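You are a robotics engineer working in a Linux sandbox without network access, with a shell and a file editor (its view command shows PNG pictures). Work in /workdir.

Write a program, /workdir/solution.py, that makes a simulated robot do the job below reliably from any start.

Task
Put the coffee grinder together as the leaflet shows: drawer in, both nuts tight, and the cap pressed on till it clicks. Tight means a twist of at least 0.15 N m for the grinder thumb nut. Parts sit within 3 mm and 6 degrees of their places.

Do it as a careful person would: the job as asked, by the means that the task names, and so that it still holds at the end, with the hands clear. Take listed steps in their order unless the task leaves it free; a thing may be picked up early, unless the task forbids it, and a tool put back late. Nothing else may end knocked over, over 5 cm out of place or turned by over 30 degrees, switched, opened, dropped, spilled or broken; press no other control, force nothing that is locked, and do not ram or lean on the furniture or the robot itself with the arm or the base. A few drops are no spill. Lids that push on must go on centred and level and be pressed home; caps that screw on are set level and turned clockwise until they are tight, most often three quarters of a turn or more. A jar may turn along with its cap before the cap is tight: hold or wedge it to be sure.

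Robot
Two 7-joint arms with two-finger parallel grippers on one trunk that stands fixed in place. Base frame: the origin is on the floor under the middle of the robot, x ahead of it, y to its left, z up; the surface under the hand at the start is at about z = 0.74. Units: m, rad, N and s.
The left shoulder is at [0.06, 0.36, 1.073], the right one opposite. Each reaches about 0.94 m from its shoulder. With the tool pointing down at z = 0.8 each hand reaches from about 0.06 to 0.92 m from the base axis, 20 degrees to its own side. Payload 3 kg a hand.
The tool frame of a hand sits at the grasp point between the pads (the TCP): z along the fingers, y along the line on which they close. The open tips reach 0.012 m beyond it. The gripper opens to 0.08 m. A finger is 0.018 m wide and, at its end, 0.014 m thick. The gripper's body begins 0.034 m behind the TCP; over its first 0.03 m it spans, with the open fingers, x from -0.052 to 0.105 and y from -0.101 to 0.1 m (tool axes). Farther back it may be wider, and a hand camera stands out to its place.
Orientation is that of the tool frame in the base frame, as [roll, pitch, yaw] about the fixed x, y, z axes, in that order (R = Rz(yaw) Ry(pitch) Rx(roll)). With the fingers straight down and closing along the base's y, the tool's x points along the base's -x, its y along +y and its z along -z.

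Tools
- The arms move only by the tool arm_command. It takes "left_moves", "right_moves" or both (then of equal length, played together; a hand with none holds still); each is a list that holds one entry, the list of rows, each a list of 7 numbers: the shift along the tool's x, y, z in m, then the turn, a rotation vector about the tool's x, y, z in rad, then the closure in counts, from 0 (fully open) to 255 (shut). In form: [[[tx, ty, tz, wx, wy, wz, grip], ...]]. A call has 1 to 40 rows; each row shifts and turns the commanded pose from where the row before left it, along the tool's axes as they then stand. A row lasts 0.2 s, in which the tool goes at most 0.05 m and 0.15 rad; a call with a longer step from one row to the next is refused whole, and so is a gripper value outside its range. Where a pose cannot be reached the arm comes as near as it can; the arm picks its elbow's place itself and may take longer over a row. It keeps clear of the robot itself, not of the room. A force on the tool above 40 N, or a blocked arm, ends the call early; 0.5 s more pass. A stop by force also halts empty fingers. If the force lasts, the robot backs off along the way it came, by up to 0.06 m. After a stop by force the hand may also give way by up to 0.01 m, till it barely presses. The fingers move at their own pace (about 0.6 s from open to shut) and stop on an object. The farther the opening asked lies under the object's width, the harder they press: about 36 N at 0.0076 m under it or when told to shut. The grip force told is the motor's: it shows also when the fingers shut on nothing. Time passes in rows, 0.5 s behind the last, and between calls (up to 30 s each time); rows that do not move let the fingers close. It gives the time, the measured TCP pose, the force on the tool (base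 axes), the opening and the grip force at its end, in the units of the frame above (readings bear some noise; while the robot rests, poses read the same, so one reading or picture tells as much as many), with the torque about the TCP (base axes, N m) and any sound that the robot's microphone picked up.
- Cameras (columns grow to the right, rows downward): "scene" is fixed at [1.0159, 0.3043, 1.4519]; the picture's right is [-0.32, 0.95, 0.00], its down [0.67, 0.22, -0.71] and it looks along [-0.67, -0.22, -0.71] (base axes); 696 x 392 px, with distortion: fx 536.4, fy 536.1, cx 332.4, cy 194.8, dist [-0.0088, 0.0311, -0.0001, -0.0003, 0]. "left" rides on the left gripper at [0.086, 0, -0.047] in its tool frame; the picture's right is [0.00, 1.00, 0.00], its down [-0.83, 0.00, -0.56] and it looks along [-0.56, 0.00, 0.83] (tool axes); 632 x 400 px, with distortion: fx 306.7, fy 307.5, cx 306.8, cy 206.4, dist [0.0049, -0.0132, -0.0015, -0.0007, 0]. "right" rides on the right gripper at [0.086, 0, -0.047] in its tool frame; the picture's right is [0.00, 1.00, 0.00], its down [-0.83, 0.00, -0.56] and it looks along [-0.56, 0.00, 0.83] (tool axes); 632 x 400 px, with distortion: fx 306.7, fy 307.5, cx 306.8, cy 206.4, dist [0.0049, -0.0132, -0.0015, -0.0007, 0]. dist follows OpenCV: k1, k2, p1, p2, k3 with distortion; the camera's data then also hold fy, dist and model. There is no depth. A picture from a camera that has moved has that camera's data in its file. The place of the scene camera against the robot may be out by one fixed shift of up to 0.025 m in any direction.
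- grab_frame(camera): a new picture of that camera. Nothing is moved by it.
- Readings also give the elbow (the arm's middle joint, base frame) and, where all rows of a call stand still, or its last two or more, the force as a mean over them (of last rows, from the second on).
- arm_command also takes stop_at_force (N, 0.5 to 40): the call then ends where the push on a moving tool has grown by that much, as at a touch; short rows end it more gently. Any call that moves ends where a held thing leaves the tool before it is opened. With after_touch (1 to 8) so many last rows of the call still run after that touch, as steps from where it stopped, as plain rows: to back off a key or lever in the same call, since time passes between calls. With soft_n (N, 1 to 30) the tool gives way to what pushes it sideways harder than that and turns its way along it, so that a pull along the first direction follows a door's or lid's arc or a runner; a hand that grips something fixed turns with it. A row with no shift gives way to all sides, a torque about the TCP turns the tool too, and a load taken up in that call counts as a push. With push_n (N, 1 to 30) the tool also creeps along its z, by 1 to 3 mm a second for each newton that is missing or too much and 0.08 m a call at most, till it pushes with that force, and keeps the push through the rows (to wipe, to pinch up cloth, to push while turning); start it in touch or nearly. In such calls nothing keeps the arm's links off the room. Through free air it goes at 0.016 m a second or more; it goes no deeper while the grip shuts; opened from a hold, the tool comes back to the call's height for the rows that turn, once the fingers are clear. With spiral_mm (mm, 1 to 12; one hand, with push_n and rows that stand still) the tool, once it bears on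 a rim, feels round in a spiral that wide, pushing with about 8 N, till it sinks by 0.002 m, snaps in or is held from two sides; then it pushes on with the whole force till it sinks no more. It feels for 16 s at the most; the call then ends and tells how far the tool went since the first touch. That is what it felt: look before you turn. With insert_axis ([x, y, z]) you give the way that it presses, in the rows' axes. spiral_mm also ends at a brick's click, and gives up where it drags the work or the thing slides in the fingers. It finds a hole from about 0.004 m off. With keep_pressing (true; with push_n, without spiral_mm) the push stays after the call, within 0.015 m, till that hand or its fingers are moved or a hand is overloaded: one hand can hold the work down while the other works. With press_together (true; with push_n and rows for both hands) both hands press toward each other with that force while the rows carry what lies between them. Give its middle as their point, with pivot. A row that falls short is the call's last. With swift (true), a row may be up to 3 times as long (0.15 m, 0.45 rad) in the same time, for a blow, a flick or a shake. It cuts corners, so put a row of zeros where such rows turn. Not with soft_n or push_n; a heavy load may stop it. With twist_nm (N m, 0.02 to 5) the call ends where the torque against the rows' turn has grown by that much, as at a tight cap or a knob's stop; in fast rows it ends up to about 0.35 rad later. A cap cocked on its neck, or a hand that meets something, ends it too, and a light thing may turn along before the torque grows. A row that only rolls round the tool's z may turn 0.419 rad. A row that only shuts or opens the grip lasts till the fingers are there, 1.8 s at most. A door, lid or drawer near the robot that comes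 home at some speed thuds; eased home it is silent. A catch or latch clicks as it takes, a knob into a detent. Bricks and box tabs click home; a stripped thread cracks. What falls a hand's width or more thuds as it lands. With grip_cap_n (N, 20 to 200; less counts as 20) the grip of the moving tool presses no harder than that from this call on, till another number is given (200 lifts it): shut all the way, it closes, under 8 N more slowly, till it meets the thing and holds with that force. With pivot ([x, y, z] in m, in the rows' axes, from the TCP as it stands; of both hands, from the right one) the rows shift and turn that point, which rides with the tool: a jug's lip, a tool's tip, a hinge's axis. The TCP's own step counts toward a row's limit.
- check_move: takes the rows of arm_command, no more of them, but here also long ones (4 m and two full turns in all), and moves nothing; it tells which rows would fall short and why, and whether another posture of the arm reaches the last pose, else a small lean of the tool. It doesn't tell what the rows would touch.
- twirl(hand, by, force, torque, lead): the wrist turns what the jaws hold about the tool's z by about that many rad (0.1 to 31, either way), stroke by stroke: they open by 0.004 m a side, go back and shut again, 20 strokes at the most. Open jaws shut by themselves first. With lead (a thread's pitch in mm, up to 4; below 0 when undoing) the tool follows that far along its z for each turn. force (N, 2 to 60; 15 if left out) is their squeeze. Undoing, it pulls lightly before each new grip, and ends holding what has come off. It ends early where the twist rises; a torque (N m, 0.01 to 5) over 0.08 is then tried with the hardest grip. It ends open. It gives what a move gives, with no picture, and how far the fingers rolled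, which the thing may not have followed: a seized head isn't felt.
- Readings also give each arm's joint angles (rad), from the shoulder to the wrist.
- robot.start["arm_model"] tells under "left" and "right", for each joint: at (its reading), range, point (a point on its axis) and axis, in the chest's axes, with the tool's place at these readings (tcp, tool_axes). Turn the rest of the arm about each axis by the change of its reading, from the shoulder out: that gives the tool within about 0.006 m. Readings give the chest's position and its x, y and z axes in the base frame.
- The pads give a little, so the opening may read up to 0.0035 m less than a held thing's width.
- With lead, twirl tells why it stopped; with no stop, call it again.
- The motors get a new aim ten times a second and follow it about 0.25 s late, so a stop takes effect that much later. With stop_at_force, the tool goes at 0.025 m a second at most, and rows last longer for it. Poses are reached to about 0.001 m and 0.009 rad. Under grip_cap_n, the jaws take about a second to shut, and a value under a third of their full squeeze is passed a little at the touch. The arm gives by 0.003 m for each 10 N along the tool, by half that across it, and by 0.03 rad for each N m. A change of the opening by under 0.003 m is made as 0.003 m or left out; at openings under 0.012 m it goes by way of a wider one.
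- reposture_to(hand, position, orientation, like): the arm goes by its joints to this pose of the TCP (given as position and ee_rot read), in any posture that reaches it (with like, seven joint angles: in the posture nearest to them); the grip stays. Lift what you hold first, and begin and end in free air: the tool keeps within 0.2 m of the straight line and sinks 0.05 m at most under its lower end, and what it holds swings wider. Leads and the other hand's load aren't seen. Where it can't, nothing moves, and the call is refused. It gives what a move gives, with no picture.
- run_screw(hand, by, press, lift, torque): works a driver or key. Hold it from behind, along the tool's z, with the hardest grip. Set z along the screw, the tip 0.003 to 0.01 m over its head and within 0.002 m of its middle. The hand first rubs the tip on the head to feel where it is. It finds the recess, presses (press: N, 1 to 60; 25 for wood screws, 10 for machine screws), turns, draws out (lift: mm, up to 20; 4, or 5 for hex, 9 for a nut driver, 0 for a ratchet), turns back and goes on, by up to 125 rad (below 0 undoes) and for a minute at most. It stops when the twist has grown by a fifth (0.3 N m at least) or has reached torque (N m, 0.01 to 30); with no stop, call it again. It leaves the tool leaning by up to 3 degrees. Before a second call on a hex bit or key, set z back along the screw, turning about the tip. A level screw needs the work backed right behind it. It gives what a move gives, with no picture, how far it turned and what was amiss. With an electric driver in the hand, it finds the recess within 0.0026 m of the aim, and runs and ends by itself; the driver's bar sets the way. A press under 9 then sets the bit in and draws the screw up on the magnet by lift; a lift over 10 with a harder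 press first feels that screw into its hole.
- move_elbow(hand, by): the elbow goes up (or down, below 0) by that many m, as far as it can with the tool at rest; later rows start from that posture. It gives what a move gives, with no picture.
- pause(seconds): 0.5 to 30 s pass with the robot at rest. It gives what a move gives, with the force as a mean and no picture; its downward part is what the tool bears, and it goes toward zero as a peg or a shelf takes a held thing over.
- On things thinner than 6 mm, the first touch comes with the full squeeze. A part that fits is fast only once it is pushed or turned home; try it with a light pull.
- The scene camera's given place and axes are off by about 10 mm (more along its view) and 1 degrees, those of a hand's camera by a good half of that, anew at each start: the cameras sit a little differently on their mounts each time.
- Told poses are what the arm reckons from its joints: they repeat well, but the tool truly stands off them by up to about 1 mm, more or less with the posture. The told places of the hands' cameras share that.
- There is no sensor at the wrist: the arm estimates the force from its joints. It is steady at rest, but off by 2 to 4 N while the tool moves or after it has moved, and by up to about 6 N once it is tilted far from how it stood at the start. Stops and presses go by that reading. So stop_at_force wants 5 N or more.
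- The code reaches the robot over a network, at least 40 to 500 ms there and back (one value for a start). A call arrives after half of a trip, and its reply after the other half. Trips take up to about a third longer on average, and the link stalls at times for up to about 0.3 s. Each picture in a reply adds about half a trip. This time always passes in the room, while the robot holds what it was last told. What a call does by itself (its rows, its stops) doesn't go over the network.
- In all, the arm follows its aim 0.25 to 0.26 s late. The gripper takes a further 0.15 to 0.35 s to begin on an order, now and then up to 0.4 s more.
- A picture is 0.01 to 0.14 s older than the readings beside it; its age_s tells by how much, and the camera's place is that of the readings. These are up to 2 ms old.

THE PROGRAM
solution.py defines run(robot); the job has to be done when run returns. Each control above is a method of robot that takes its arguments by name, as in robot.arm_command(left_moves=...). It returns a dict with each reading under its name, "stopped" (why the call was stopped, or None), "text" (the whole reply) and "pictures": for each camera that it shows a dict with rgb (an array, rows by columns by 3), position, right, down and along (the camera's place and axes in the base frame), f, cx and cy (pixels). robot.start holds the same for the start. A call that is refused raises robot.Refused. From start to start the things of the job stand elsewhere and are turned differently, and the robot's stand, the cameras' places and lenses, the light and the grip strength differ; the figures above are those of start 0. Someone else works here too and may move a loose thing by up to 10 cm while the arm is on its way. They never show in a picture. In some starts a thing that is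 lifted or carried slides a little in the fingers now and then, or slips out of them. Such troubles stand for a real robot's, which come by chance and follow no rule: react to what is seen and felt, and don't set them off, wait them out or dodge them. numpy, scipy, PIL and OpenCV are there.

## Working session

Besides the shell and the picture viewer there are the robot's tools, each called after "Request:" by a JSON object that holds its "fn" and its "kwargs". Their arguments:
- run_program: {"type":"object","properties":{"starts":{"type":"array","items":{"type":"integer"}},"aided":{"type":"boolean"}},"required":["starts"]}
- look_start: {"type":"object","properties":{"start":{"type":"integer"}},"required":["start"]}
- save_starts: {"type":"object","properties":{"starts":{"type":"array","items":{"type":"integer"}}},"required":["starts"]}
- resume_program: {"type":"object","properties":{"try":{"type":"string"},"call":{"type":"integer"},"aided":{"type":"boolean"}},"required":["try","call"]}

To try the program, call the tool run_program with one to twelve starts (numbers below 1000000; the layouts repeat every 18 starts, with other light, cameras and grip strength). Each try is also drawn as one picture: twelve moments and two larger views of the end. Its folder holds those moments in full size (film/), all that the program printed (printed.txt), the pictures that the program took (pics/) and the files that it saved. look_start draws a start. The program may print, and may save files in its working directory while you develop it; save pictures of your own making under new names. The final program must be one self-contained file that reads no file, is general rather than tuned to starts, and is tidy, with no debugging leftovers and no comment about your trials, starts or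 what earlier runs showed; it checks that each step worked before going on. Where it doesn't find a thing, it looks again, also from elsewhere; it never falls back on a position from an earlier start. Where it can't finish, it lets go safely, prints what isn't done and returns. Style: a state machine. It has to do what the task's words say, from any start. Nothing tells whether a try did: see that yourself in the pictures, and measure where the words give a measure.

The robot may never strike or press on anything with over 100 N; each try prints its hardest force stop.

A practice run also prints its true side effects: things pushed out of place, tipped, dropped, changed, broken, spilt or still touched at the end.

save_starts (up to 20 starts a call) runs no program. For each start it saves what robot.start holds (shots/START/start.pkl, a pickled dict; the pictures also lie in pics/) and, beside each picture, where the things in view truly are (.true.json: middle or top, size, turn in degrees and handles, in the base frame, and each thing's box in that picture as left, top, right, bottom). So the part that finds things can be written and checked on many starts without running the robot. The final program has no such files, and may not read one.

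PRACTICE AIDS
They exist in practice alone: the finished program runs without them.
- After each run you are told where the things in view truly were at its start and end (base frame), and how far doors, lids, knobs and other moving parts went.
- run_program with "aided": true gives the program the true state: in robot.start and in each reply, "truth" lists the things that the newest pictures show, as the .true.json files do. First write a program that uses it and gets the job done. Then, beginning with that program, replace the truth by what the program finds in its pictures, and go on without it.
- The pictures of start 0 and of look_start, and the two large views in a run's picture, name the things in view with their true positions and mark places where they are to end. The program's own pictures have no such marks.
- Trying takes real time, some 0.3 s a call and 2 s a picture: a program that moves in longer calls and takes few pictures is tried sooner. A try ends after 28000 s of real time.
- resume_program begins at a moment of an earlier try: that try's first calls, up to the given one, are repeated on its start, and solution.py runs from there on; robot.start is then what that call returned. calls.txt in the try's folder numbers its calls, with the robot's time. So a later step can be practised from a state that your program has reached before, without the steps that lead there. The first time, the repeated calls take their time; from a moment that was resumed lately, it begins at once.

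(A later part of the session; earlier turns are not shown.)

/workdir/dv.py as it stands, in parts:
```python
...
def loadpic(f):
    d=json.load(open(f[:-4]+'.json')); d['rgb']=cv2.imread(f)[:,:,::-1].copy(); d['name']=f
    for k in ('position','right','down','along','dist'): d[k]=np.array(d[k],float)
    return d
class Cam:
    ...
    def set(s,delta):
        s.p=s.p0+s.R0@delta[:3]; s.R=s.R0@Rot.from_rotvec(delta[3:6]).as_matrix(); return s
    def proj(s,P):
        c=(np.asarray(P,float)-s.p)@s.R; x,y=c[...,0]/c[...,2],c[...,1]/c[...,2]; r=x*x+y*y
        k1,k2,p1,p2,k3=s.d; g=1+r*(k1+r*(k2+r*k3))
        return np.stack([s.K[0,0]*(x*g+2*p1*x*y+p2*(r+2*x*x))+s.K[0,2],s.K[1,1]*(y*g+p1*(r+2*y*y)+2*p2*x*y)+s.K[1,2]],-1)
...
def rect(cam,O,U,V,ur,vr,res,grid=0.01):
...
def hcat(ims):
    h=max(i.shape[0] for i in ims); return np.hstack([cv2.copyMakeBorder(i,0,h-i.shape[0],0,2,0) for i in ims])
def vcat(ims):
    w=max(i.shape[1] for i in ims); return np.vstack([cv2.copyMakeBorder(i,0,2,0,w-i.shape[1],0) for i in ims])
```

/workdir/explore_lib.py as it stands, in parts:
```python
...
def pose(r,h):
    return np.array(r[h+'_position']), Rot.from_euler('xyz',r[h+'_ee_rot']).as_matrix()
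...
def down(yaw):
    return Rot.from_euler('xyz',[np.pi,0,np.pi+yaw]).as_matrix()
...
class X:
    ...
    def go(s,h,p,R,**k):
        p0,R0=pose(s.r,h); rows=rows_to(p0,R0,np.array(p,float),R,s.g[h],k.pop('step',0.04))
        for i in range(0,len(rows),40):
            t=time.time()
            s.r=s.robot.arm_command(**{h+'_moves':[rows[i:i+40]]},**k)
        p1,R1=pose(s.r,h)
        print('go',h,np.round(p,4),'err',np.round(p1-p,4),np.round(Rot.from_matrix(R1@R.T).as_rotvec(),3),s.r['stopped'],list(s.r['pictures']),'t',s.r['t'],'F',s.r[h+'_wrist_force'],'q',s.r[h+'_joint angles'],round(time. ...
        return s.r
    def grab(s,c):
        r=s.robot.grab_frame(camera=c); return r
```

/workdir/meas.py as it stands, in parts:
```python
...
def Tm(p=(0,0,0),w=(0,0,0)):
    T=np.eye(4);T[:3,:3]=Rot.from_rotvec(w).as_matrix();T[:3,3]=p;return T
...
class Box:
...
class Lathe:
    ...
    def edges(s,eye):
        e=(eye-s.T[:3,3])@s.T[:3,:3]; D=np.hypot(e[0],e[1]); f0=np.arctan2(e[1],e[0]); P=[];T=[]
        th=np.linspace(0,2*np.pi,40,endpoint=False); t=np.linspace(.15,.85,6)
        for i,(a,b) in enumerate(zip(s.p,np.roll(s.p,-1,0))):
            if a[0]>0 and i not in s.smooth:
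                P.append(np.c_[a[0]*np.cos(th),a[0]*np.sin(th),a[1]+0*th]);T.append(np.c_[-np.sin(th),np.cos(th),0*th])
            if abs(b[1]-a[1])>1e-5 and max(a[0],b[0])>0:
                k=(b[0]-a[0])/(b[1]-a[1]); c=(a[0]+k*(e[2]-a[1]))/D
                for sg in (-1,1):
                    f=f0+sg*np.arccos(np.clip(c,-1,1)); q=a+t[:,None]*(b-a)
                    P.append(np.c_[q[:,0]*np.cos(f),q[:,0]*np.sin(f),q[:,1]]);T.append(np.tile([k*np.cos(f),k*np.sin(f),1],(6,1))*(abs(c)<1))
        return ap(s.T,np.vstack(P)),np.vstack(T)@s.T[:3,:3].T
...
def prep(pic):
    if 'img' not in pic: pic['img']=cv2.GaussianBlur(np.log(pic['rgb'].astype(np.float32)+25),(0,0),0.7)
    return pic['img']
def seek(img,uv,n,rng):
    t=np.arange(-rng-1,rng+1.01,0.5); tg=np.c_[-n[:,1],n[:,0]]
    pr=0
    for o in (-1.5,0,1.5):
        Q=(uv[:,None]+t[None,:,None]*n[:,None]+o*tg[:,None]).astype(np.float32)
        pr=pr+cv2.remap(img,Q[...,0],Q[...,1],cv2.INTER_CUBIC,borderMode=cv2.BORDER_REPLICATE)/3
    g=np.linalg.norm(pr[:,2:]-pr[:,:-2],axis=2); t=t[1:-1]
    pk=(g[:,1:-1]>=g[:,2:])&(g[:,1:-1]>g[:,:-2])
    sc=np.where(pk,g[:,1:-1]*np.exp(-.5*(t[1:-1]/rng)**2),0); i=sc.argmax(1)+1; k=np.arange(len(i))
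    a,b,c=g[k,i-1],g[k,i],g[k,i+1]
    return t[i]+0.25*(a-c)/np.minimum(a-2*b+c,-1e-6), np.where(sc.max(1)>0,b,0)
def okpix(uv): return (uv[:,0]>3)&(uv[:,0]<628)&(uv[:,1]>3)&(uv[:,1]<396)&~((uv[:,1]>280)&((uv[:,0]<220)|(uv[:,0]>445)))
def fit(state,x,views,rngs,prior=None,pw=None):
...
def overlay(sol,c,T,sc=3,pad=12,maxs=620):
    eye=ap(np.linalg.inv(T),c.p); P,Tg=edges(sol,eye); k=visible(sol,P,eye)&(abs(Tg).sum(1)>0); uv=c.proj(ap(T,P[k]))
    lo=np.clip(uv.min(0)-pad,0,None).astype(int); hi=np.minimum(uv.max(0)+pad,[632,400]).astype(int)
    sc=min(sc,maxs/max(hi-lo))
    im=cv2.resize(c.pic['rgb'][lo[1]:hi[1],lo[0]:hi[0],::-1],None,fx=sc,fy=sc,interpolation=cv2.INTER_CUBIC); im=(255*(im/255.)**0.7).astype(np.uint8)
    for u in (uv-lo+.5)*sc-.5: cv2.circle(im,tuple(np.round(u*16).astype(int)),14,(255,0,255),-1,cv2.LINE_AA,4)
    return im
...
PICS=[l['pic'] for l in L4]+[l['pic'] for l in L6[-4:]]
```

View /workdir/v/a.png

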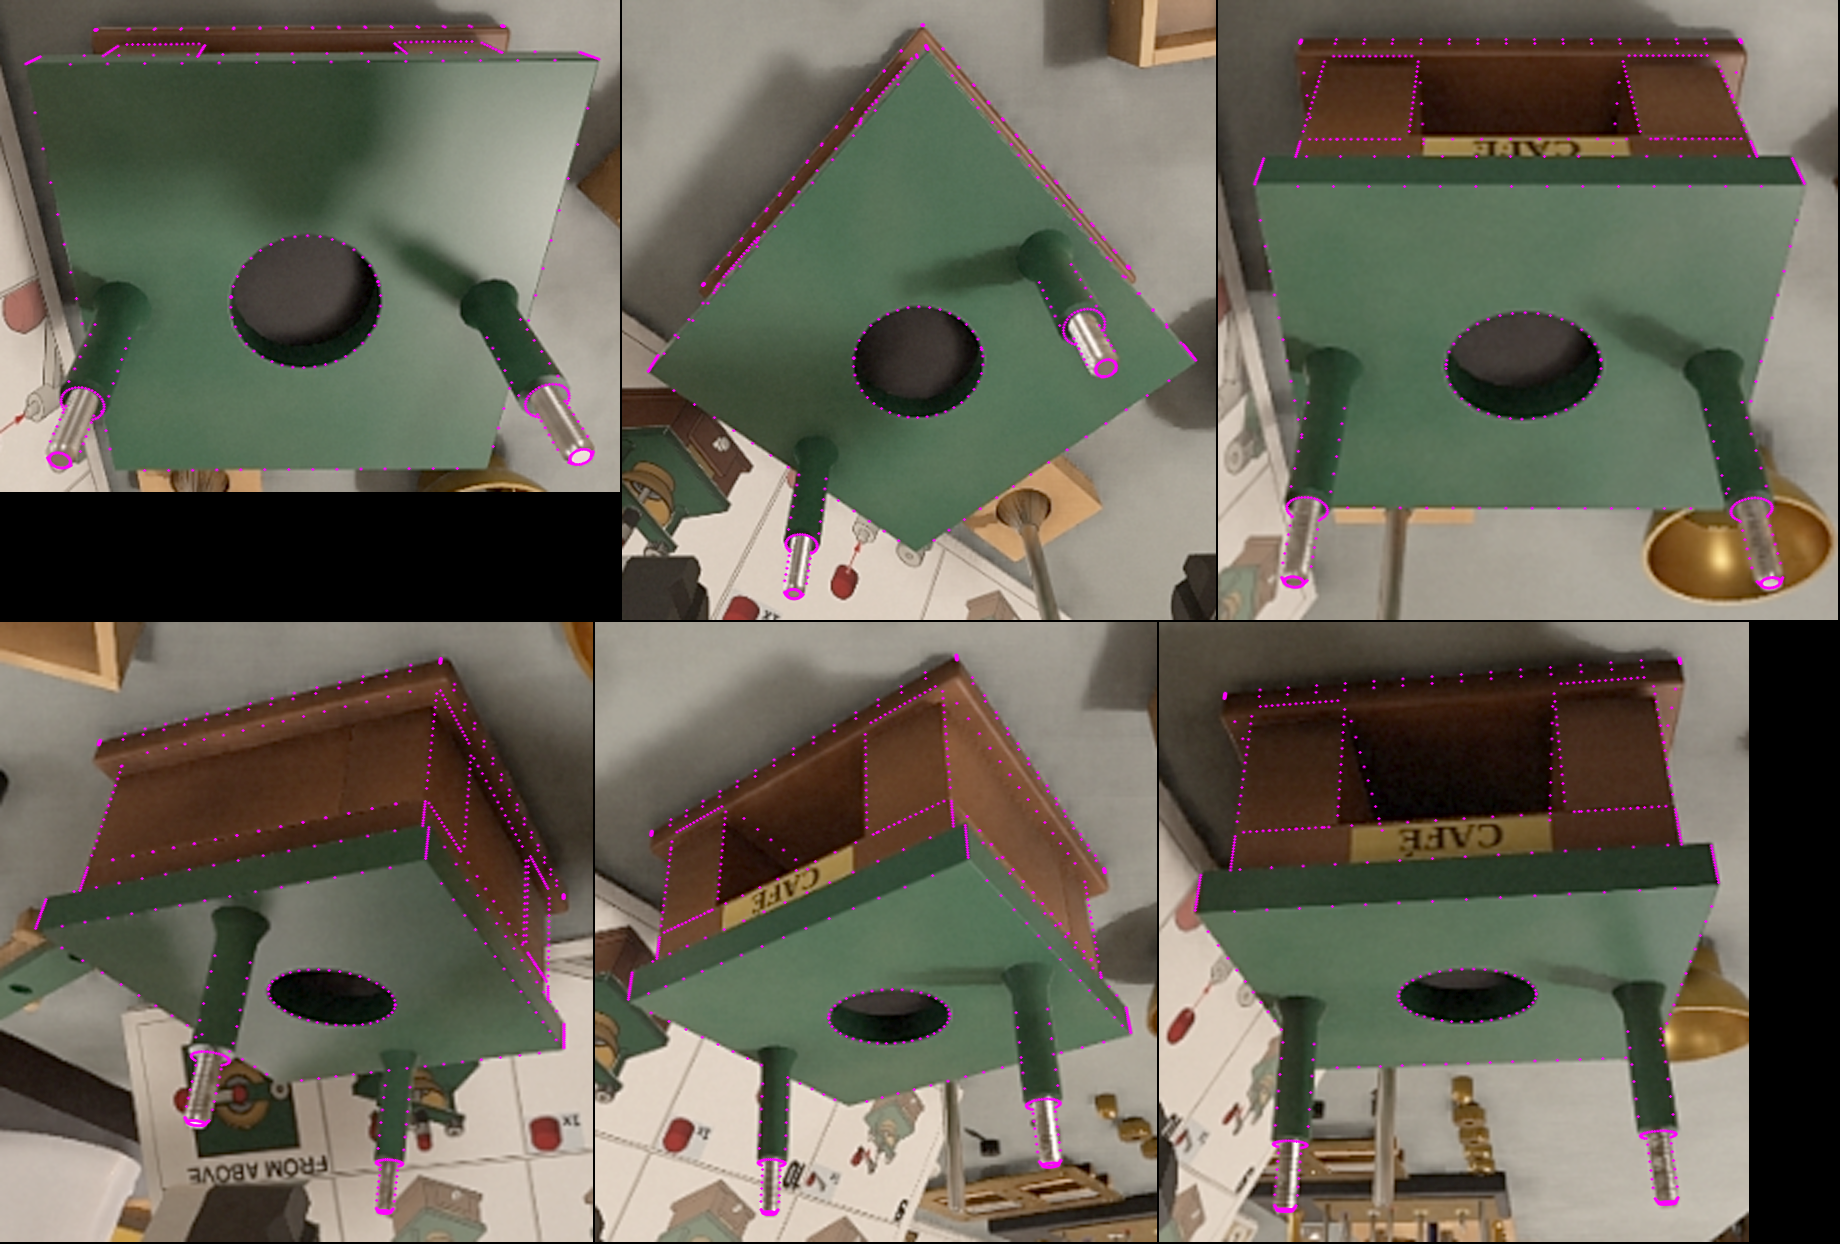

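```bash
cd /workdir; python3 - <<'E'
s=open('meas.py').read()
s=s.replace("np.log(pic['rgb'].astype(np.float32)+25),(0,0),0.7","pic['rgb'].astype(np.float32),(0,0),0.6")
s=s.replace("np.where(sc.max(1)>0,b,0)","np.where(sc.max(1)>0,b,0)/(pr[k,i+1].mean(1)+25)")
open('meas.py','w').write(s)
E
cat > m_case.py <<'E'
from meas import *
names='tx tf tb tz0 tz1 hr px pr pz sr sz bx bf bb bz wx wf wb ox oz hz'.split()
D0=np.array([62,60,62,60,72,20.5,50,5,113,3,131,64,60,63,8,56,55,57,29,45.5,60.])
def case(D):
    tx,tf,tb,tz0,tz1,hr,px,pr,pz,sr,sz,bx,bf,bb,bz,wx,wf,wb,ox,oz,hz=D
    S=[Box(-tx,tx,-tf,tb,tz0,tz1),Box(-bx,bx,-bf,bb,0,bz),Box(-wx,-ox,-wf,wb,bz,oz),Box(ox,wx,-wf,wb,bz,oz),Box(-wx,wx,-wf,wb,oz,tz0),Box(-ox,ox,wb-20,wb-1,bz,oz),
       Lathe([(0,tz1-1),(hr,tz1-1.000001),(hr,tz1),(0,tz1+.0000001)],smooth=(1,))]
    for s in (-1,1): S.append(Lathe([(0,tz1+7),(pr,tz1+7),(pr,pz),(sr,pz),(sr,sz-1.5),(sr-1,sz),(0,sz)],at=(s*px,0,0),smooth=(1,3,4)))
    return S
views=[PICS[i] for i in (0,1,2,3,4,5,6,7,8,15,16,17,18)]
cams=[Cam(p) for p in views]; n=len(cams)
def state(x):
    T=Tm([0.513+x[0]/1e3,-0.052+x[1]/1e3,0.74],[0,0,-np.pi/2+x[2]/1e3]); D=x[9:9+len(D0)]; e=x[9+len(D0):].reshape(-1,6)
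    return case(D),[(c.set((x[3:9]+e[i])/1e3),T) for i,c in enumerate(cams)]
x=np.r_[-1.6,0.7,0,np.load('delta0.npy')*1e3,D0,np.zeros(6*n)]
pw=np.r_[np.zeros(9),np.full(len(D0),1.),np.tile([10,10,10,2,2,2],n)]
x,sd=fit(state,x,cams,[4,3,2,1.5,1.5],x.copy(),pw)
np.set_printoptions(precision=2,suppress=True,linewidth=150)
print(x[:9],sd[:9]); print({a:round(float(b),2) for a,b in zip(names,x[9:])}); print(x[9+len(D0):].reshape(-1,6).std(0))
np.save('delta0.npy',x[3:9]/1e3)
sol,CT=state(x); O=CT[0][1][:3,3]; print(O)
a=rect(CT[-1][0],O+[0.0,0,0],[1,0,0],[0,0,1],(-.075,.075),(-.005,.085),0.0002)
a=rect(CT[-3][0],O+[0,0.063,0],[-1,0,0],[0,0,1],(-.075,.075),(-.005,.085),0.0002)
b=rect(CT[-1][0],O+[-0.055,0,0],[0,-1,0],[0,0,1],(-.075,.075),(-.005,.085),0.0002)
c=rect(CT[2][0],O+[0,0,0.060],[1,0,0],[0,1,0],(-.03,.03),(-.03,.03),0.00015)
ims=[]
def side(cam,S,ur,vr,res=0.00015):
    S=np.array(S); u=np.cross([0,0,1],cam.p-S); u/=np.linalg.norm(u); return rect(cam,S,u,[0,0,1],ur,vr,res)
d=x[3:9]/1e3
e=side(Cam(PICS[17],d),[0.654,0.035,0.74],(-.045,.045),(-.012,.05))
f=side(Cam(PICS[18],d),[0.6136,0.1447,0.74],(-.05,.02),(-.012,.06))
g=side(Cam(PICS[16],d),[0.349,0.049,0.74],(-.02,.02),(-.012,.03))
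cv2.imwrite('v/a.png',vcat([hcat([a,b]),hcat([c,e,f,g])]))
E
time python3 m_case.py
```

```text
4 6233 0.357
3 6263 0.31
2 6215 0.238
1.5 6074 0.199
1.5 6066 0.196
[ -1.6    0.66  -2.34  -7.16   6.03  -3.93 -14.31  -6.48   6.4 ] [0.05 0.05 0.47 0.08 0.08 0.14 0.24 0.34 0.35]
{'tx': 61.88, 'tf': 59.85, 'tb': 61.81, 'tz0': 59.81, 'tz1': 71.42, 'hr': 20.45, 'px': 49.98, 'pr': 5.39, 'pz': 111.61, 'sr': 2.93, 'sz': 130.61, 'bx': 63.54, 'bf': 59.24, 'bb': 63.31, 'bz': 9.62, 'wx': 55.95, 'wf': 55.86, 'wb': 55.78, 'ox': 29.12, 'oz': 46.03, 'hz': 60.0}
[0.17 0.17 0.18 0.35 0.25 0.25]
[ 0.51 -0.05  0.74]
real	0m30.287s
user	0m30.387s
sys	0m0.266s
```

View /workdir/v/a.png

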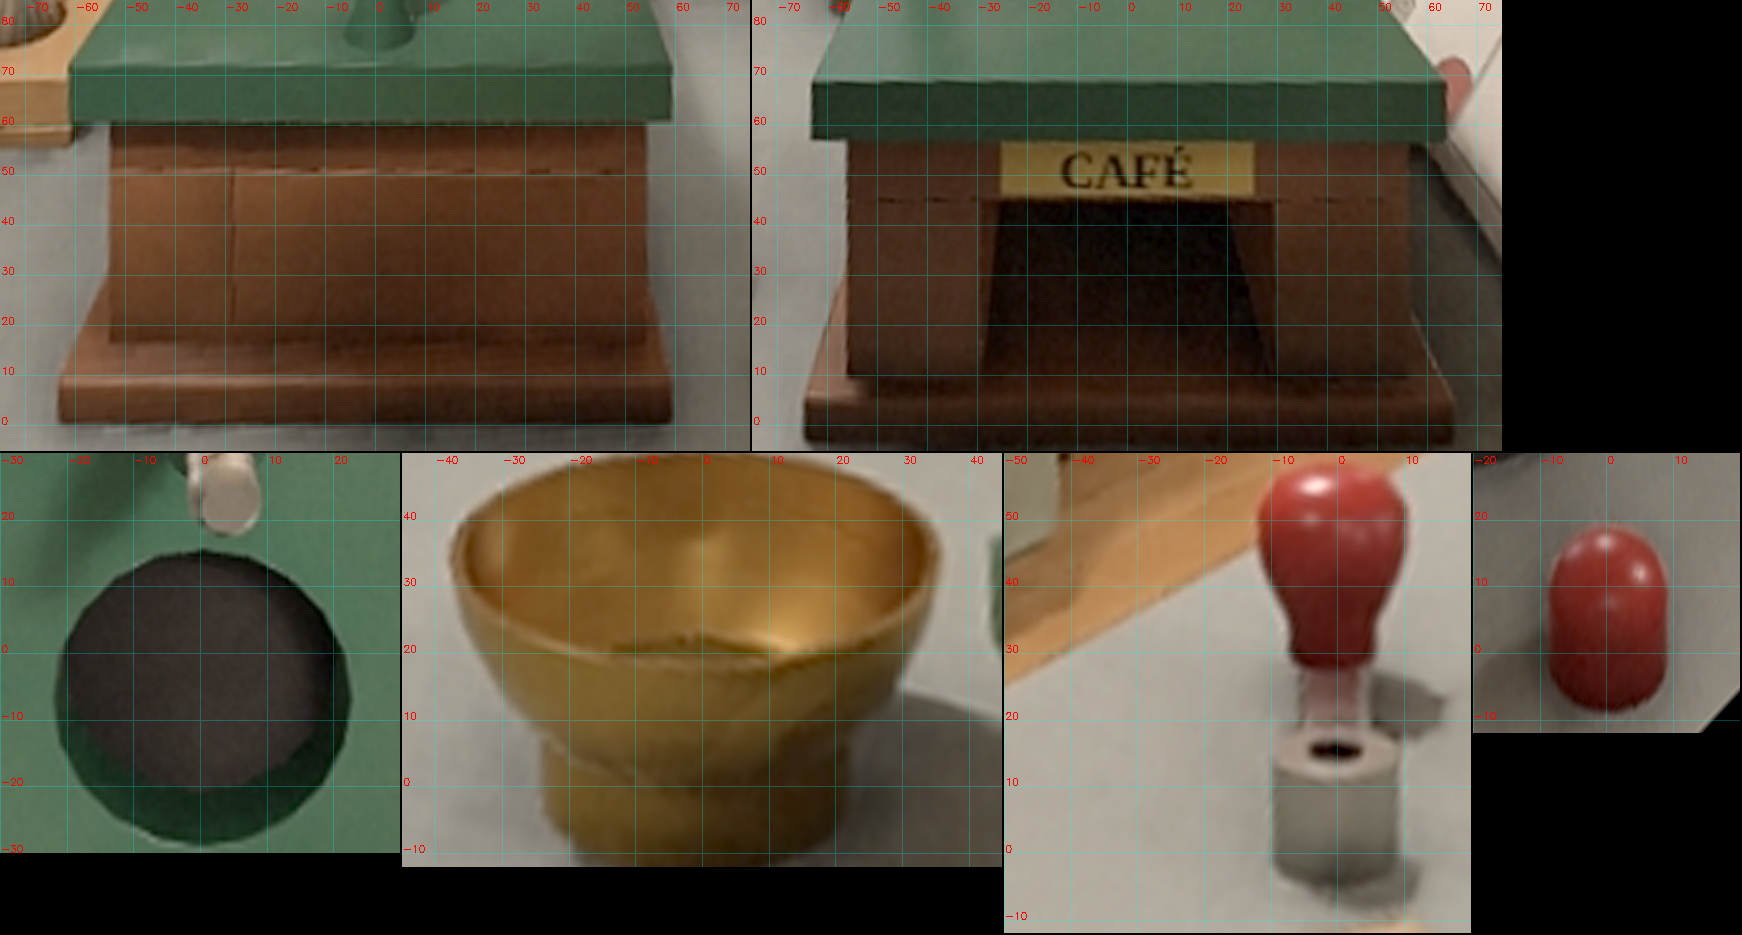

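```bash
cd /workdir; cat > m_parts.py <<'E'
from meas import *
np.set_printoptions(precision=2,suppress=True,linewidth=150)
L3=[loadpic(f'runs/003_start0/pics/{i:03d}_left.png') for i in (20,22,25)]
ALL=PICS+L3
d=np.load('delta0.npy')
def drawer(w,l,z0,h,t,fw,ft,fh,kz,kr,k0,k1,nr):
    return [Box(-w,-w+t,0,l,z0,h),Box(w-t,w,0,l,z0,h),Box(-w+t,w-t,l-t,l,z0,h),Box(-w+t,w-t,0,l-t,z0,z0+3),Box(-fw,fw,-ft,0,0,fh),
      Lathe([(0,ft),(nr,ft),(nr,k0),(kr,k0),(kr,k1),(0,k1)],at=(0,0,kz),w=(np.pi/2,0,0))]
def ring(R,r,h,r2,z2): return [Lathe([(0,0),(R,0),(R,h),(r,h),(r2,z2),(0,z2)])]
def tube(R,r,h): return [Lathe([(r,0),(R,0),(R,h),(r,h)])]
def hopper(r0,R0,z1,R1,z2,R2,h,r2,r1): return [Lathe([(r0,0),(R0,0),(R0,z1),(R1,z2),(R2,h),(r2,h),(R1-2,z2),(r1,z1),(r0,z1-1)],smooth=(3,6))]
def bridge(l,w,z0,h,r0,r1,px): return [Box(-l,l,-w,w,z0,h)]+[Lathe([(0,h-.01),(r,h-.01),(r,h),(0,h)],at=(x,0,0),smooth=(1,)) for x,r in ((0,r0),(-px,r1),(px,r1))]
def crank(R,r,h,aw,az0,az1,L,k0,kz0,k1,kz1,k2,kz2,k3,kz3,top,ae):
    return [Lathe([(r,0),(R,0),(R,h),(r,h)]),Box(R-2,ae,-aw,aw,az0,az1),Lathe([(0,az1),(k0,az1),(k0,kz0),(k1,kz1),(k2,kz2),(k3,kz3),(4,top),(0,top)],at=(L,0,0),smooth=(2,))]
def cap(R,z1,r2,z2,r3,h): return [Lathe([(0,0),(R,0),(R,z1),(r2,z2),(r3,h),(0,h)],smooth=(2,3))]
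def spindle(b,bh,hr,r,top,cz,cr): return [Box(-b,b,-b,b,0,bh),Lathe([(0,bh-.01),(hr,bh-.01),(hr,bh),(0,bh)],smooth=(1,)),Lathe([(0,bh),(11,bh),(cr,cz),(r,cz),(r,top-1.5),(r-1.2,top),(0,top)],smooth=(1,3,4))]
def off(c,yaw,o): return np.array(c)+Rot.from_euler('z',yaw,degrees=True).apply(o)
JOBS={'drawer':(drawer,[27.5,78,0.5,32,3,33,8,36,18,8,19,29,3.5],off([.476,.104,.74],-127,[0,-.024,0]),-127),
'ring':(ring,[20,14,24,12,10],[.33,-.009,.74],0),'spacer':(tube,[9,4.4,20],[.4,.01,.74],0),'nut':(tube,[12,3.2,14],[.38,.111,.74],0),
'hopper':(hopper,[21,23.5,11,32,24,37,36,35,20],[.654,.035,.74],0),'bridge':(bridge,[62,10,12,20,4.5,3.5,50],[.32,-.092,.74],-161),
'crank':(crank,[9,4.3,16,5.5,0,5,70,7,10,11.5,21,13,28,10,35,38,76],off([.643,.161,.74],29,[-.0375,0,0]),29),'cap':(cap,[9,10,7,14,3,16],[.349,.049,.74],0),'spindle':(spindle,[28,20,13.8,4,110,32,5],[.632,-.095,.74],180)}
rows=[]
for name in sys.argv[1:]:
    f,D0,c0,yaw=JOBS[name]; cams=[Cam(p,d) for p in ALL]
    def good(c):
        P=np.array(c0)+[0,0,.015]; uv=c.proj(P[None]); 
        seg=P+np.linspace(0,1,50)[:,None]*(c.p-P)
        return okpix(uv)[0] and 20<uv[0,1]<380 and np.linalg.norm(P-c.p)<.27 and not ((abs(seg-[.512,-.051,.776])<[.068,.068,.04]).all(1)).any() and (P-c.p)@c.R[:,2]>0
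    cams=sorted([c for c in cams if good(c)],key=lambda c:np.linalg.norm(c.p-c0))[:7]; n=len(cams); k=len(D0)
    def state(x):
        T=Tm(np.array(c0)+[x[0]/1e3,x[1]/1e3,0],[0,0,np.radians(yaw)+x[2]/1e3]); e=x[3+k:].reshape(-1,3)
        return f(*x[3:3+k]),[(c.set(d+np.r_[e[i],0,0,0]/1e3),T) for i,c in enumerate(cams)]
    x=np.r_[0,0,0,D0,np.zeros(3*n)]; pw=np.r_[0,0,0,np.full(k,1.),np.full(3*n,30)]
    x,sd=fit(state,x,cams,[5,4,3,2,1.5],x.copy(),pw)
    print(name,n,x[:3],{a:round(float(b),2) for a,b in zip(f.__code__.co_varnames,x[3:3+k])})
    sol,CT=state(x); rows.append(hcat([overlay(sol,c,T,5,10,370) for c,T in CT[:5]]))
cv2.imwrite('v/a.png',vcat(rows))
E
python3 m_parts.py drawer ring hopper bridge crank | grep -v '^[2-5] '; cp v/a.png v/b.png;  python3 m_parts.py spacer nut cap spindle | grep -v '^[2-5] '
```

```text
1.5 1151 0.173
drawer 3 [ 0.05  1.53 -7.05] {'w': 27.44, 'l': 79.21, 'z0': 0.79, 'h': 32.55, 't': 3.79, 'fw': 32.51, 'ft': 10.3, 'fh': 35.39, 'kz': 17.69, 'kr': 7.93, 'k0': 19.55, 'k1': 26.77, 'nr': 3.79}
1.5 367 0.222
ring 4 [0.27 0.74 0.  ] {'R': 19.44, 'r': 13.35, 'h': 23.77, 'r2': 12.44, 'z2': 9.58}
1.5 443 0.184
hopper 3 [ 0.18  0.95 -0.23] {'r0': 21.11, 'R0': 23.62, 'z1': 12.56, 'R1': 32.89, 'z2': 23.54, 'R2': 36.92, 'h': 35.7, 'r2': 34.82, 'r1': 20.88}
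1.5 749 0.109
spacer 7 [0.7  0.92 0.09] {'R': 8.91, 'r': 4.34, 'h': 19.9}
1.5 473 0.165
nut 5 [0.41 0.54 0.16] {'R': 11.06, 'r': 3.24, 'h': 14.03}
1.5 318 0.239
cap 5 [0.52 1.18 0.  ] {'R': 8.93, 'z1': 10.66, 'r2': 7.17, 'z2': 13.98, 'r3': 2.87, 'h': 17.15}Traceback (most recent call last):
  File "/workdir/m_parts.py", line 34, in <module>
    x,sd=fit(state,x,cams,[5,4,3,2,1.5],x.copy(),pw)
         ~~~^^^^^^^^^^^^^^^^^^^^^^^^^^^^^^^^^^^^^^^^
  File "/workdir/meas.py", line 83, in fit
    r=res(x); J=np.array([(res(x+0.01*e)-r)/0.01 for e in np.eye(len(x))]).T
                           ~~~^^^^^^^^^^
  File "/workdir/meas.py", line 80, in res
    P,_=edges(sol,ap(np.linalg.inv(T),c.p)); o.append(ob[3]*((c.proj(ap(T,P[ob[0]]))-ob[2])*ob[1]).sum(1))
                                                                          ~^^^^^^^
IndexError: index 288 is out of bounds for axis 0 with size 288
Traceback (most recent call last):
  File "/workdir/m_parts.py", line 34, in <module>
    x,sd=fit(state,x,cams,[5,4,3,2,1.5],x.copy(),pw)
         ~~~^^^^^^^^^^^^^^^^^^^^^^^^^^^^^^^^^^^^^^^^
  File "/workdir/meas.py", line 83, in fit
    r=res(x); J=np.array([(res(x+0.01*e)-r)/0.01 for e in np.eye(len(x))]).T
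                           ~~~^^^^^^^^^^
  File "/workdir/meas.py", line 80, in res
    P,_=edges(sol,ap(np.linalg.inv(T),c.p)); o.append(ob[3]*((c.proj(ap(T,P[ob[0]]))-ob[2])*ob[1]).sum(1))
                                                                          ~^^^^^^^
IndexError: index 324 is out of bounds for axis 0 with size 324
```

View /workdir/v/b.png

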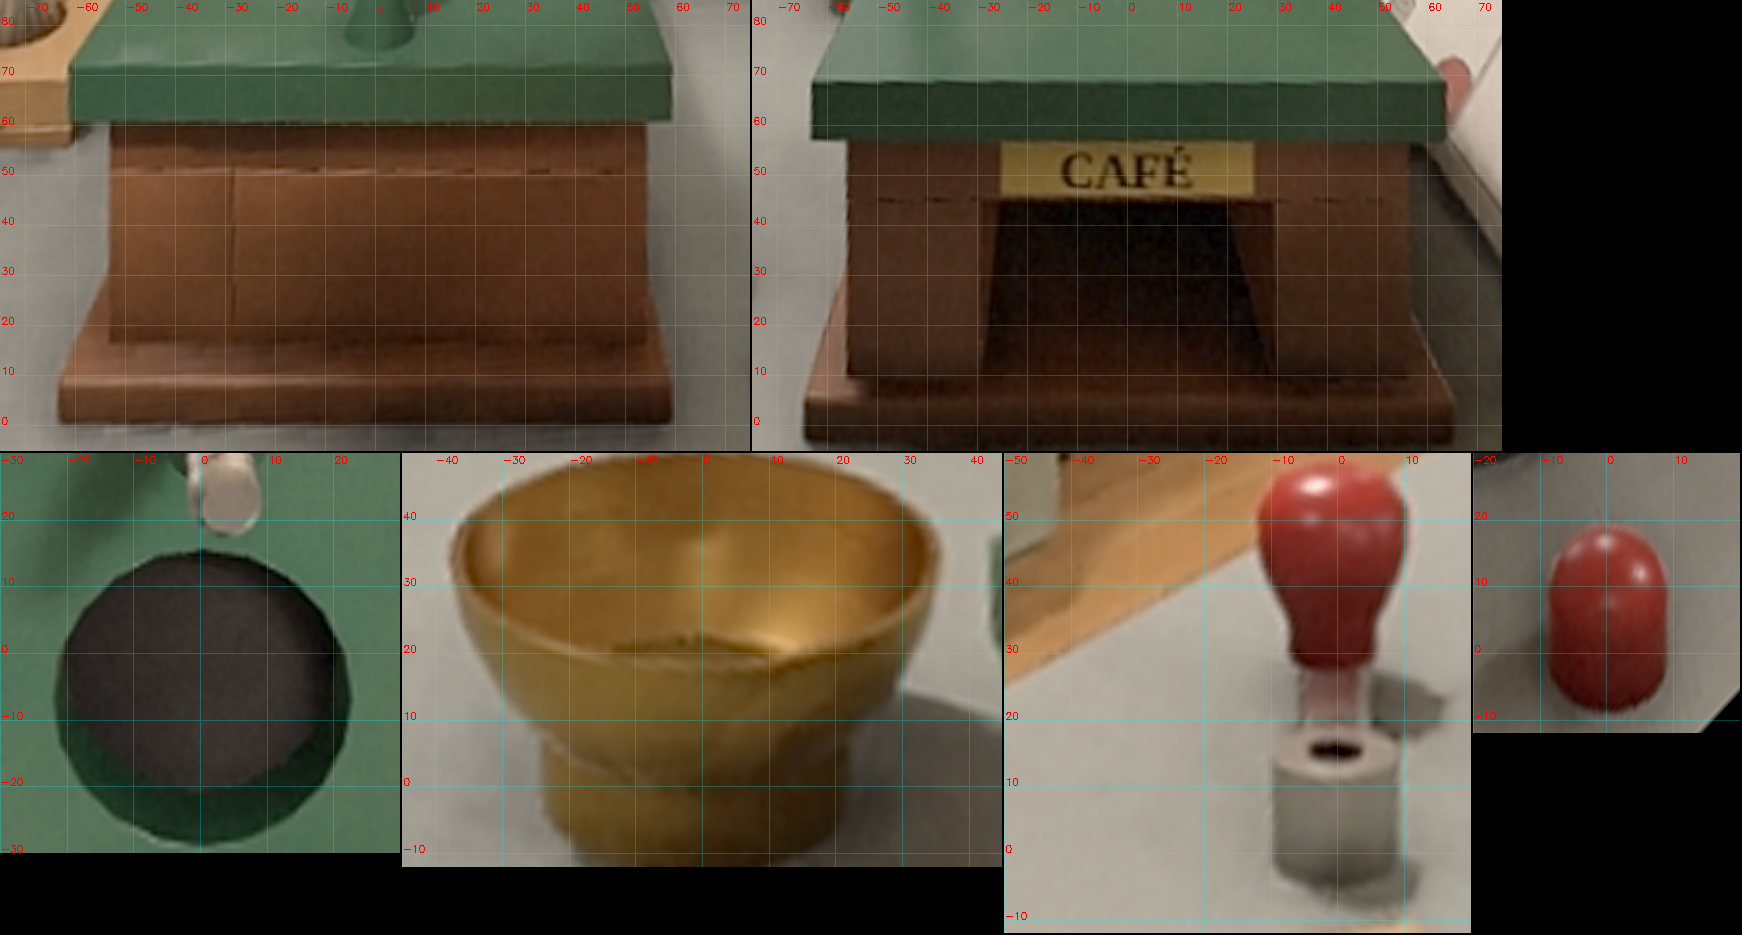

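View /workdir/v/a.png

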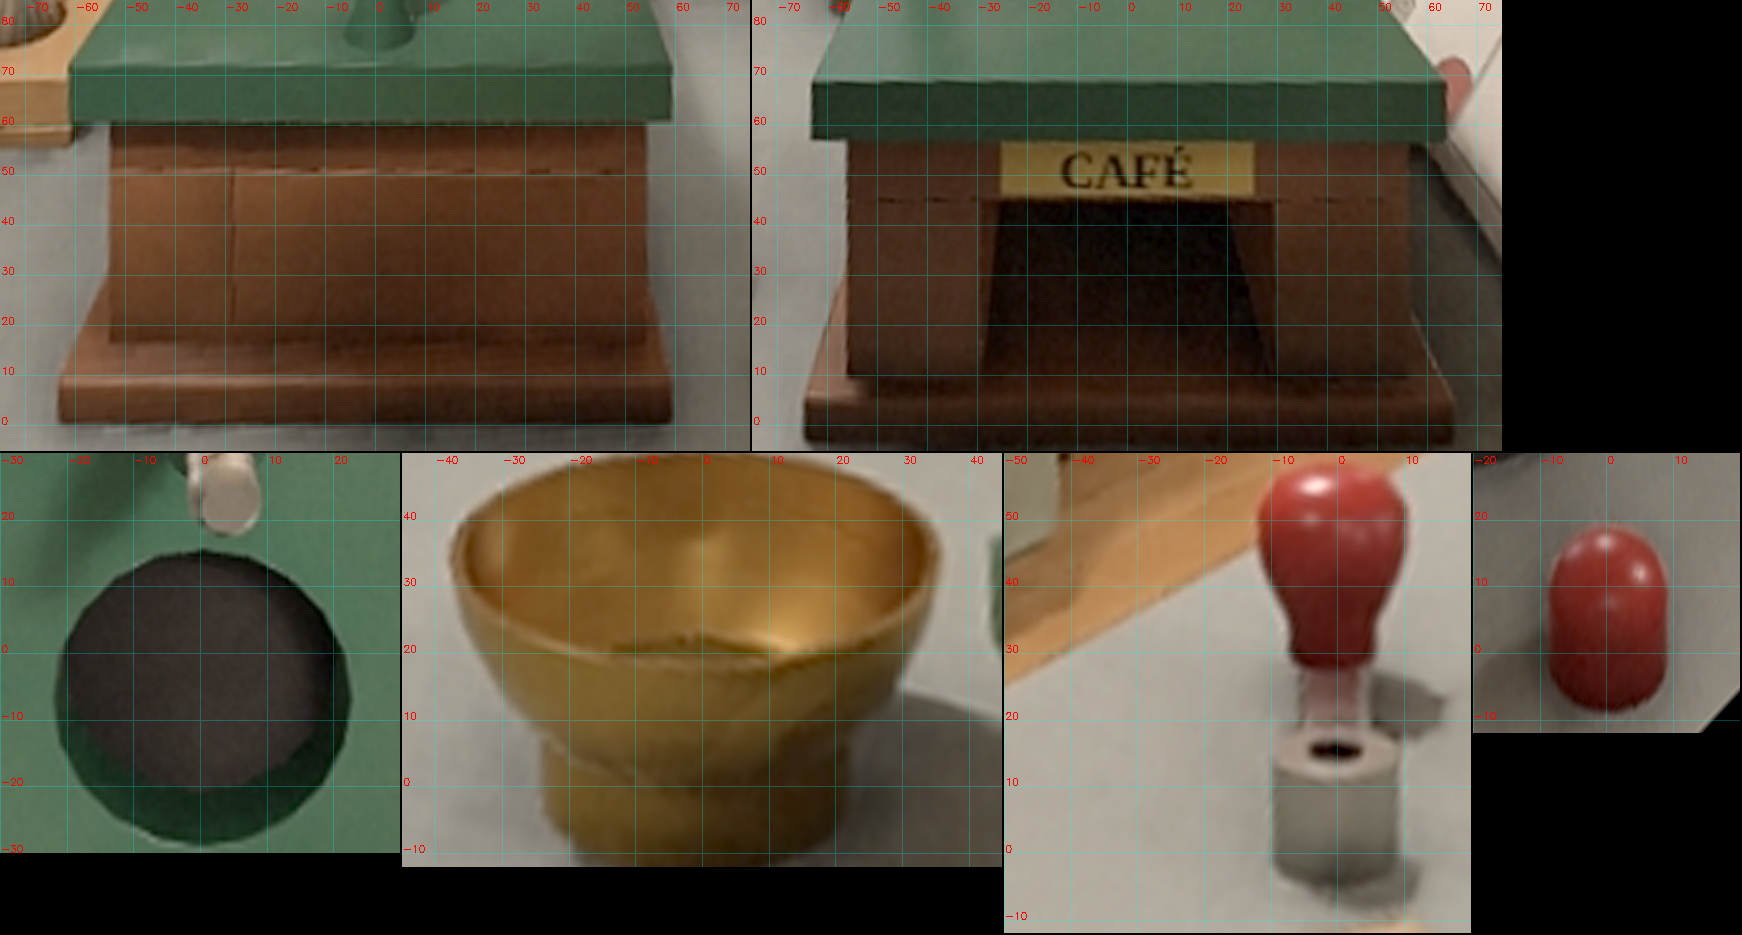

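```bash
cd /workdir; sed -i 's/abs(b\[1\]-a\[1\])>1e-5/abs(b[1]-a[1])>1e-4/' meas.py; sed -i 's/,370)/,300)/' m_parts.py; python3 m_parts.py drawer ring hopper bridge crank spindle nut | grep -v '^[1-5]'
```

```text
drawer 3 [ 0.05  1.53 -7.05] {'w': 27.44, 'l': 79.21, 'z0': 0.79, 'h': 32.55, 't': 3.79, 'fw': 32.51, 'ft': 10.3, 'fh': 35.39, 'kz': 17.69, 'kr': 7.93, 'k0': 19.55, 'k1': 26.77, 'nr': 3.79}
ring 4 [0.27 0.74 0.  ] {'R': 19.44, 'r': 13.35, 'h': 23.77, 'r2': 12.44, 'z2': 9.58}
hopper 3 [ 0.18  0.95 -0.23] {'r0': 21.11, 'R0': 23.62, 'z1': 12.56, 'R1': 32.89, 'z2': 23.54, 'R2': 36.92, 'h': 35.7, 'r2': 34.82, 'r1': 20.88}
bridge 2 [0.9  0.77 8.79] {'l': 61.89, 'w': 9.95, 'z0': 11.87, 'h': 19.5, 'r0': 4.64, 'r1': 3.6, 'px': 50.1}
crank 2 [ 0.36  1.51 -5.07] {'R': 9.51, 'r': 4.21, 'h': 15.77, 'aw': 5.31, 'az0': 3.75, 'az1': 3.87, 'L': 70.37, 'k0': 7.81, 'kz0': 9.7, 'k1': 12.84, 'kz1': 20.67, 'k2': 13.77, 'kz2': 28.59, 'k3': 10.34, 'kz3': 34.94, 'top': 39.86, 'ae': 76.09}
spindle 4 [ 0.7   0.46 -0.37] {'b': 27.91, 'bh': 18.99, 'hr': 13.81, 'r': 3.67, 'top': 109.55, 'cz': 33.44, 'cr': 5.05}
nut 5 [0.41 0.54 0.16] {'R': 11.06, 'r': 3.24, 'h': 14.03}
```

View /workdir/v/a.png

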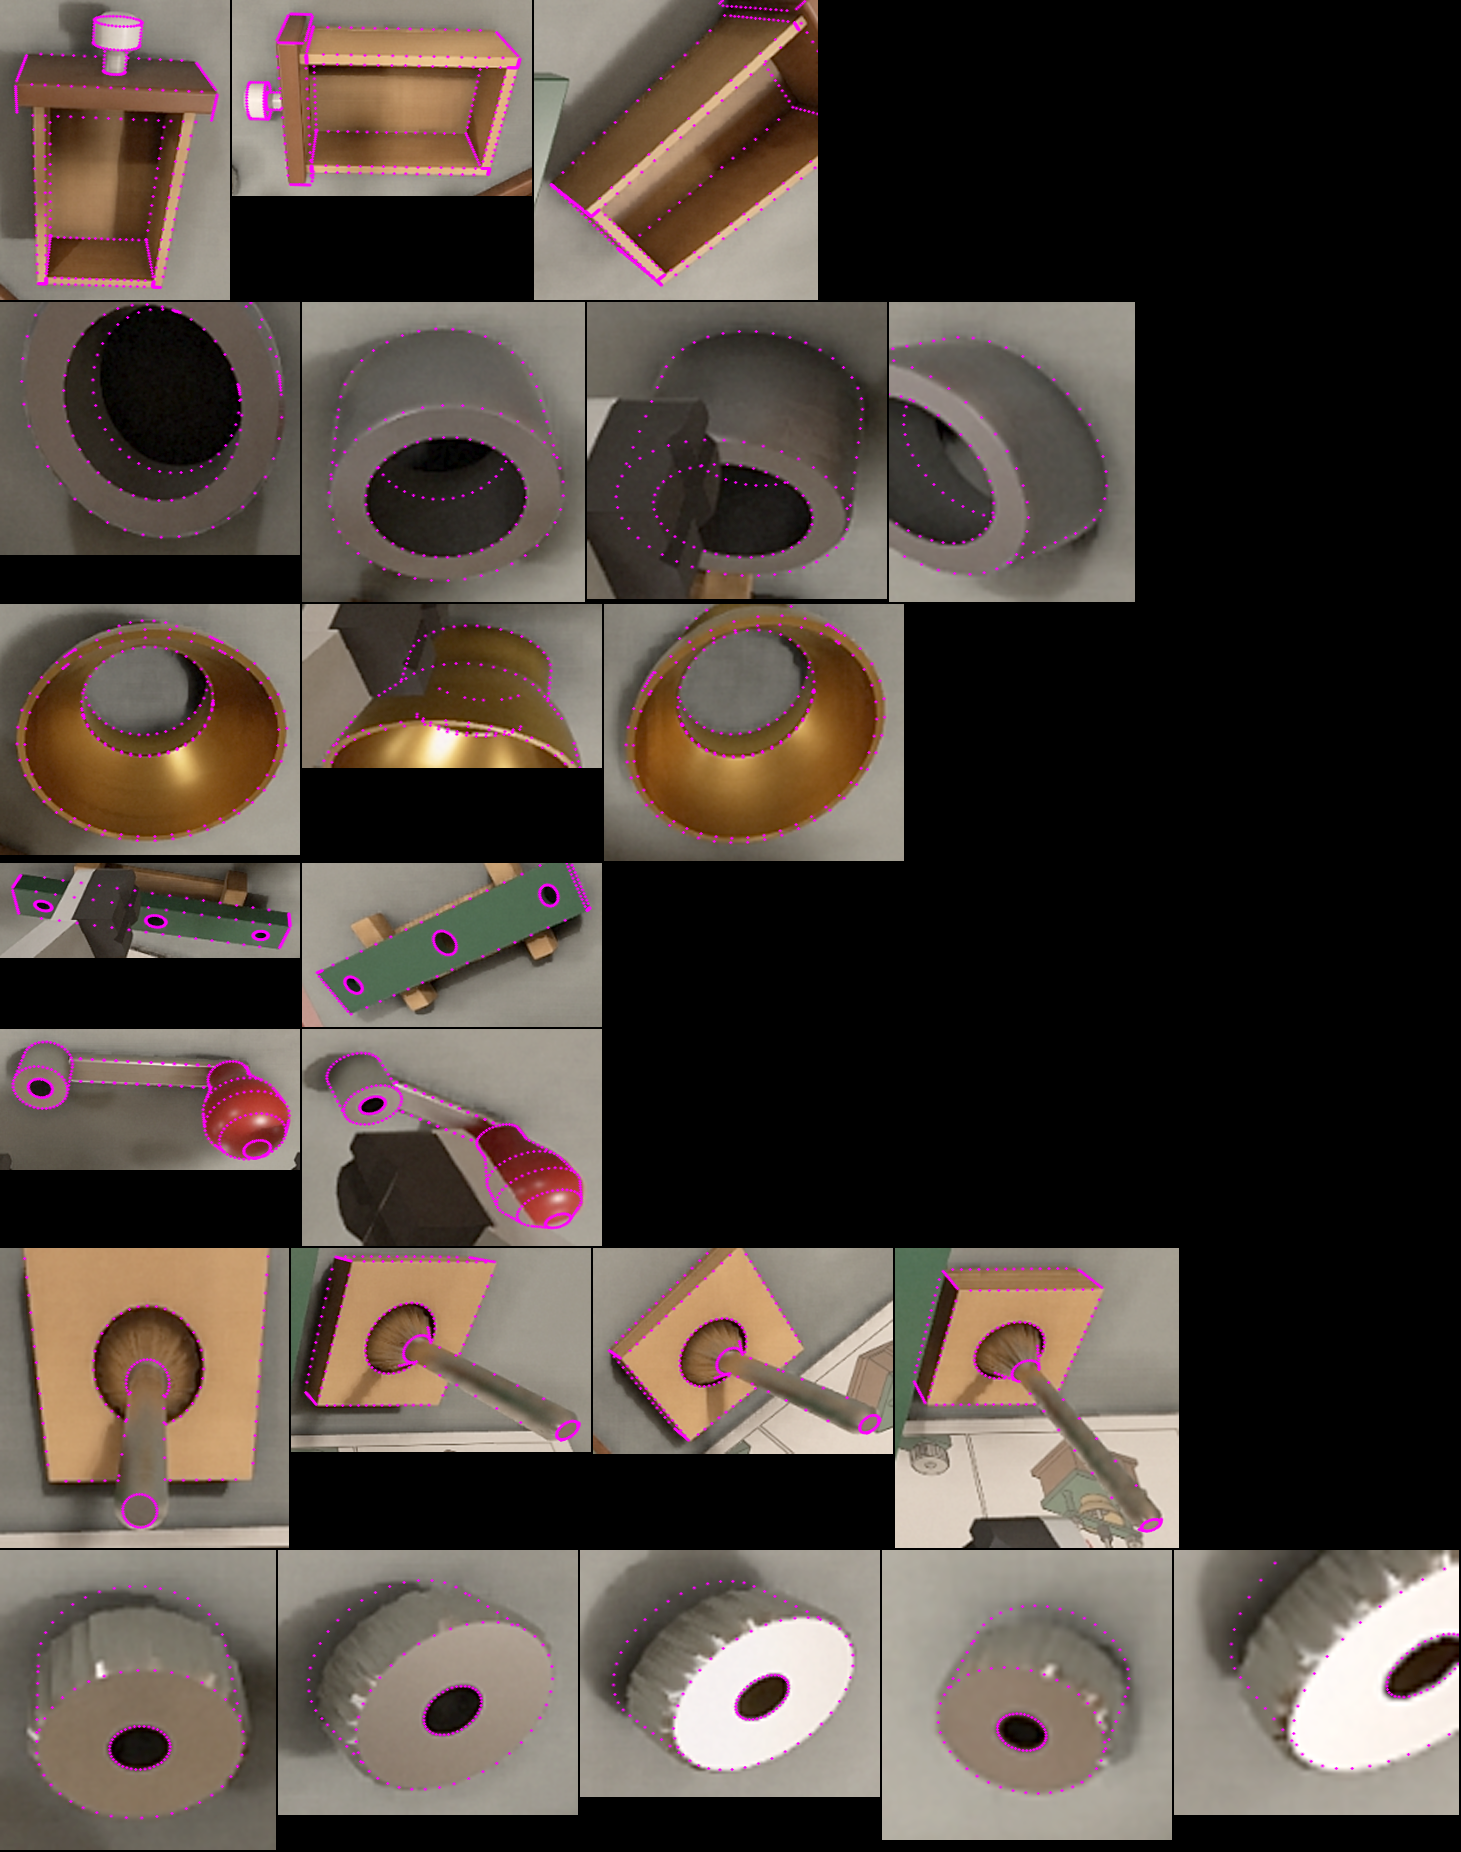

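```bash
cd /workdir; cat explore_lib.py > solution.py; cat >> solution.py <<'E'
def run(robot):
    x=X(robot)
    def rows(rs,**k):
        p0,R0=pose(x.r,'left'); x.r=robot.arm_command(left_moves=[rs],**k); p,R=pose(x.r,'left')
        print(np.round(np.sum(rs,0)[:6]*1e3,2),len(rs),k,'->',np.round(R0.T@(p-p0)*1e3,2),np.round(Rot.from_matrix(R0.T@R).as_rotvec()*1e3,1),x.r['left_wrist_force'],x.r['left_moment'],x.r['left_finger_gap'],x.r['left_grip_force'],x.r['stopped'],x.r['t'])
    x.go('right',[0.4,-0.5,1.2],down(0))
    x.go('left',[0.51,-0.05,0.93],down(-1.0))
    Z=[0,0,0,0,0,0,0]
    rows([Z]);rows([Z]*3)
    for i in range(5): rows([[0.0003,0,0,0,0,0,0]])
    for i in range(5): rows([[-0.0003,0,0,0,0,0,0]])
    for i in range(3): rows([[0,0.001,0,0,0,0,0]])
    for i in range(3): rows([[0,0,0,0.004,0,0,0]])
    for i in range(3): rows([[0,0,0,0,0,0.004,0]])
    rows([[0,0,0.01,0,0,0,0]]);rows([[0,0,0.002,0,0,0,0]]*5);rows([[0,0,0.002,0,0,0,0]]*5,stop_at_force=6)
    rows([[0,0,-0.03,0,0,0,0]]);rows([[0,0,0.01,0,0,0,0]]*3,stop_at_force=6);rows([[0,0,-0.03,0,0,0,0]])
    print(x.r.keys())
    C=np.array([0.5114,-0.0513,0.74])
    x.g['left']=int(255*(1-0.056/0.08))
    R=down(-np.pi/2)
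    x.go('left',C+[-0.0395,0,0.15],R)
    x.go('left',C+[-0.0395,0,0.15],R)
    x.grab('left')
    x.go('left',C+[-0.0395,0,0.074],R,stop_at_force=10,step=0.01)
    rows([[0,0,0,0,0,0,255]]); x.g['left']=255
    print(robot.pause(seconds=1)['text'])
    x.grab('left')
    x.go('left',C+[-0.0395,0,0.104],R,step=0.01)
    print(robot.pause(seconds=1)['text'])
    x.grab('left'); x.grab('scene')
    x.go('left',C+[0,0.0495,0.104],down(-np.pi),step=0.01)
    x.go('left',C+[0,0.0495,0.072],down(-np.pi),step=0.005,stop_at_force=8)
    print(x.r['text'])
    x.grab('left')
    x.g['left']=int(255*(1-0.056/0.08)); rows([[0,0,0,0,0,0,x.g['left']]])
    x.go('left',C+[0,0.0495,0.2],down(-np.pi))
    x.grab('left')
E
```

```text
(no output)
```

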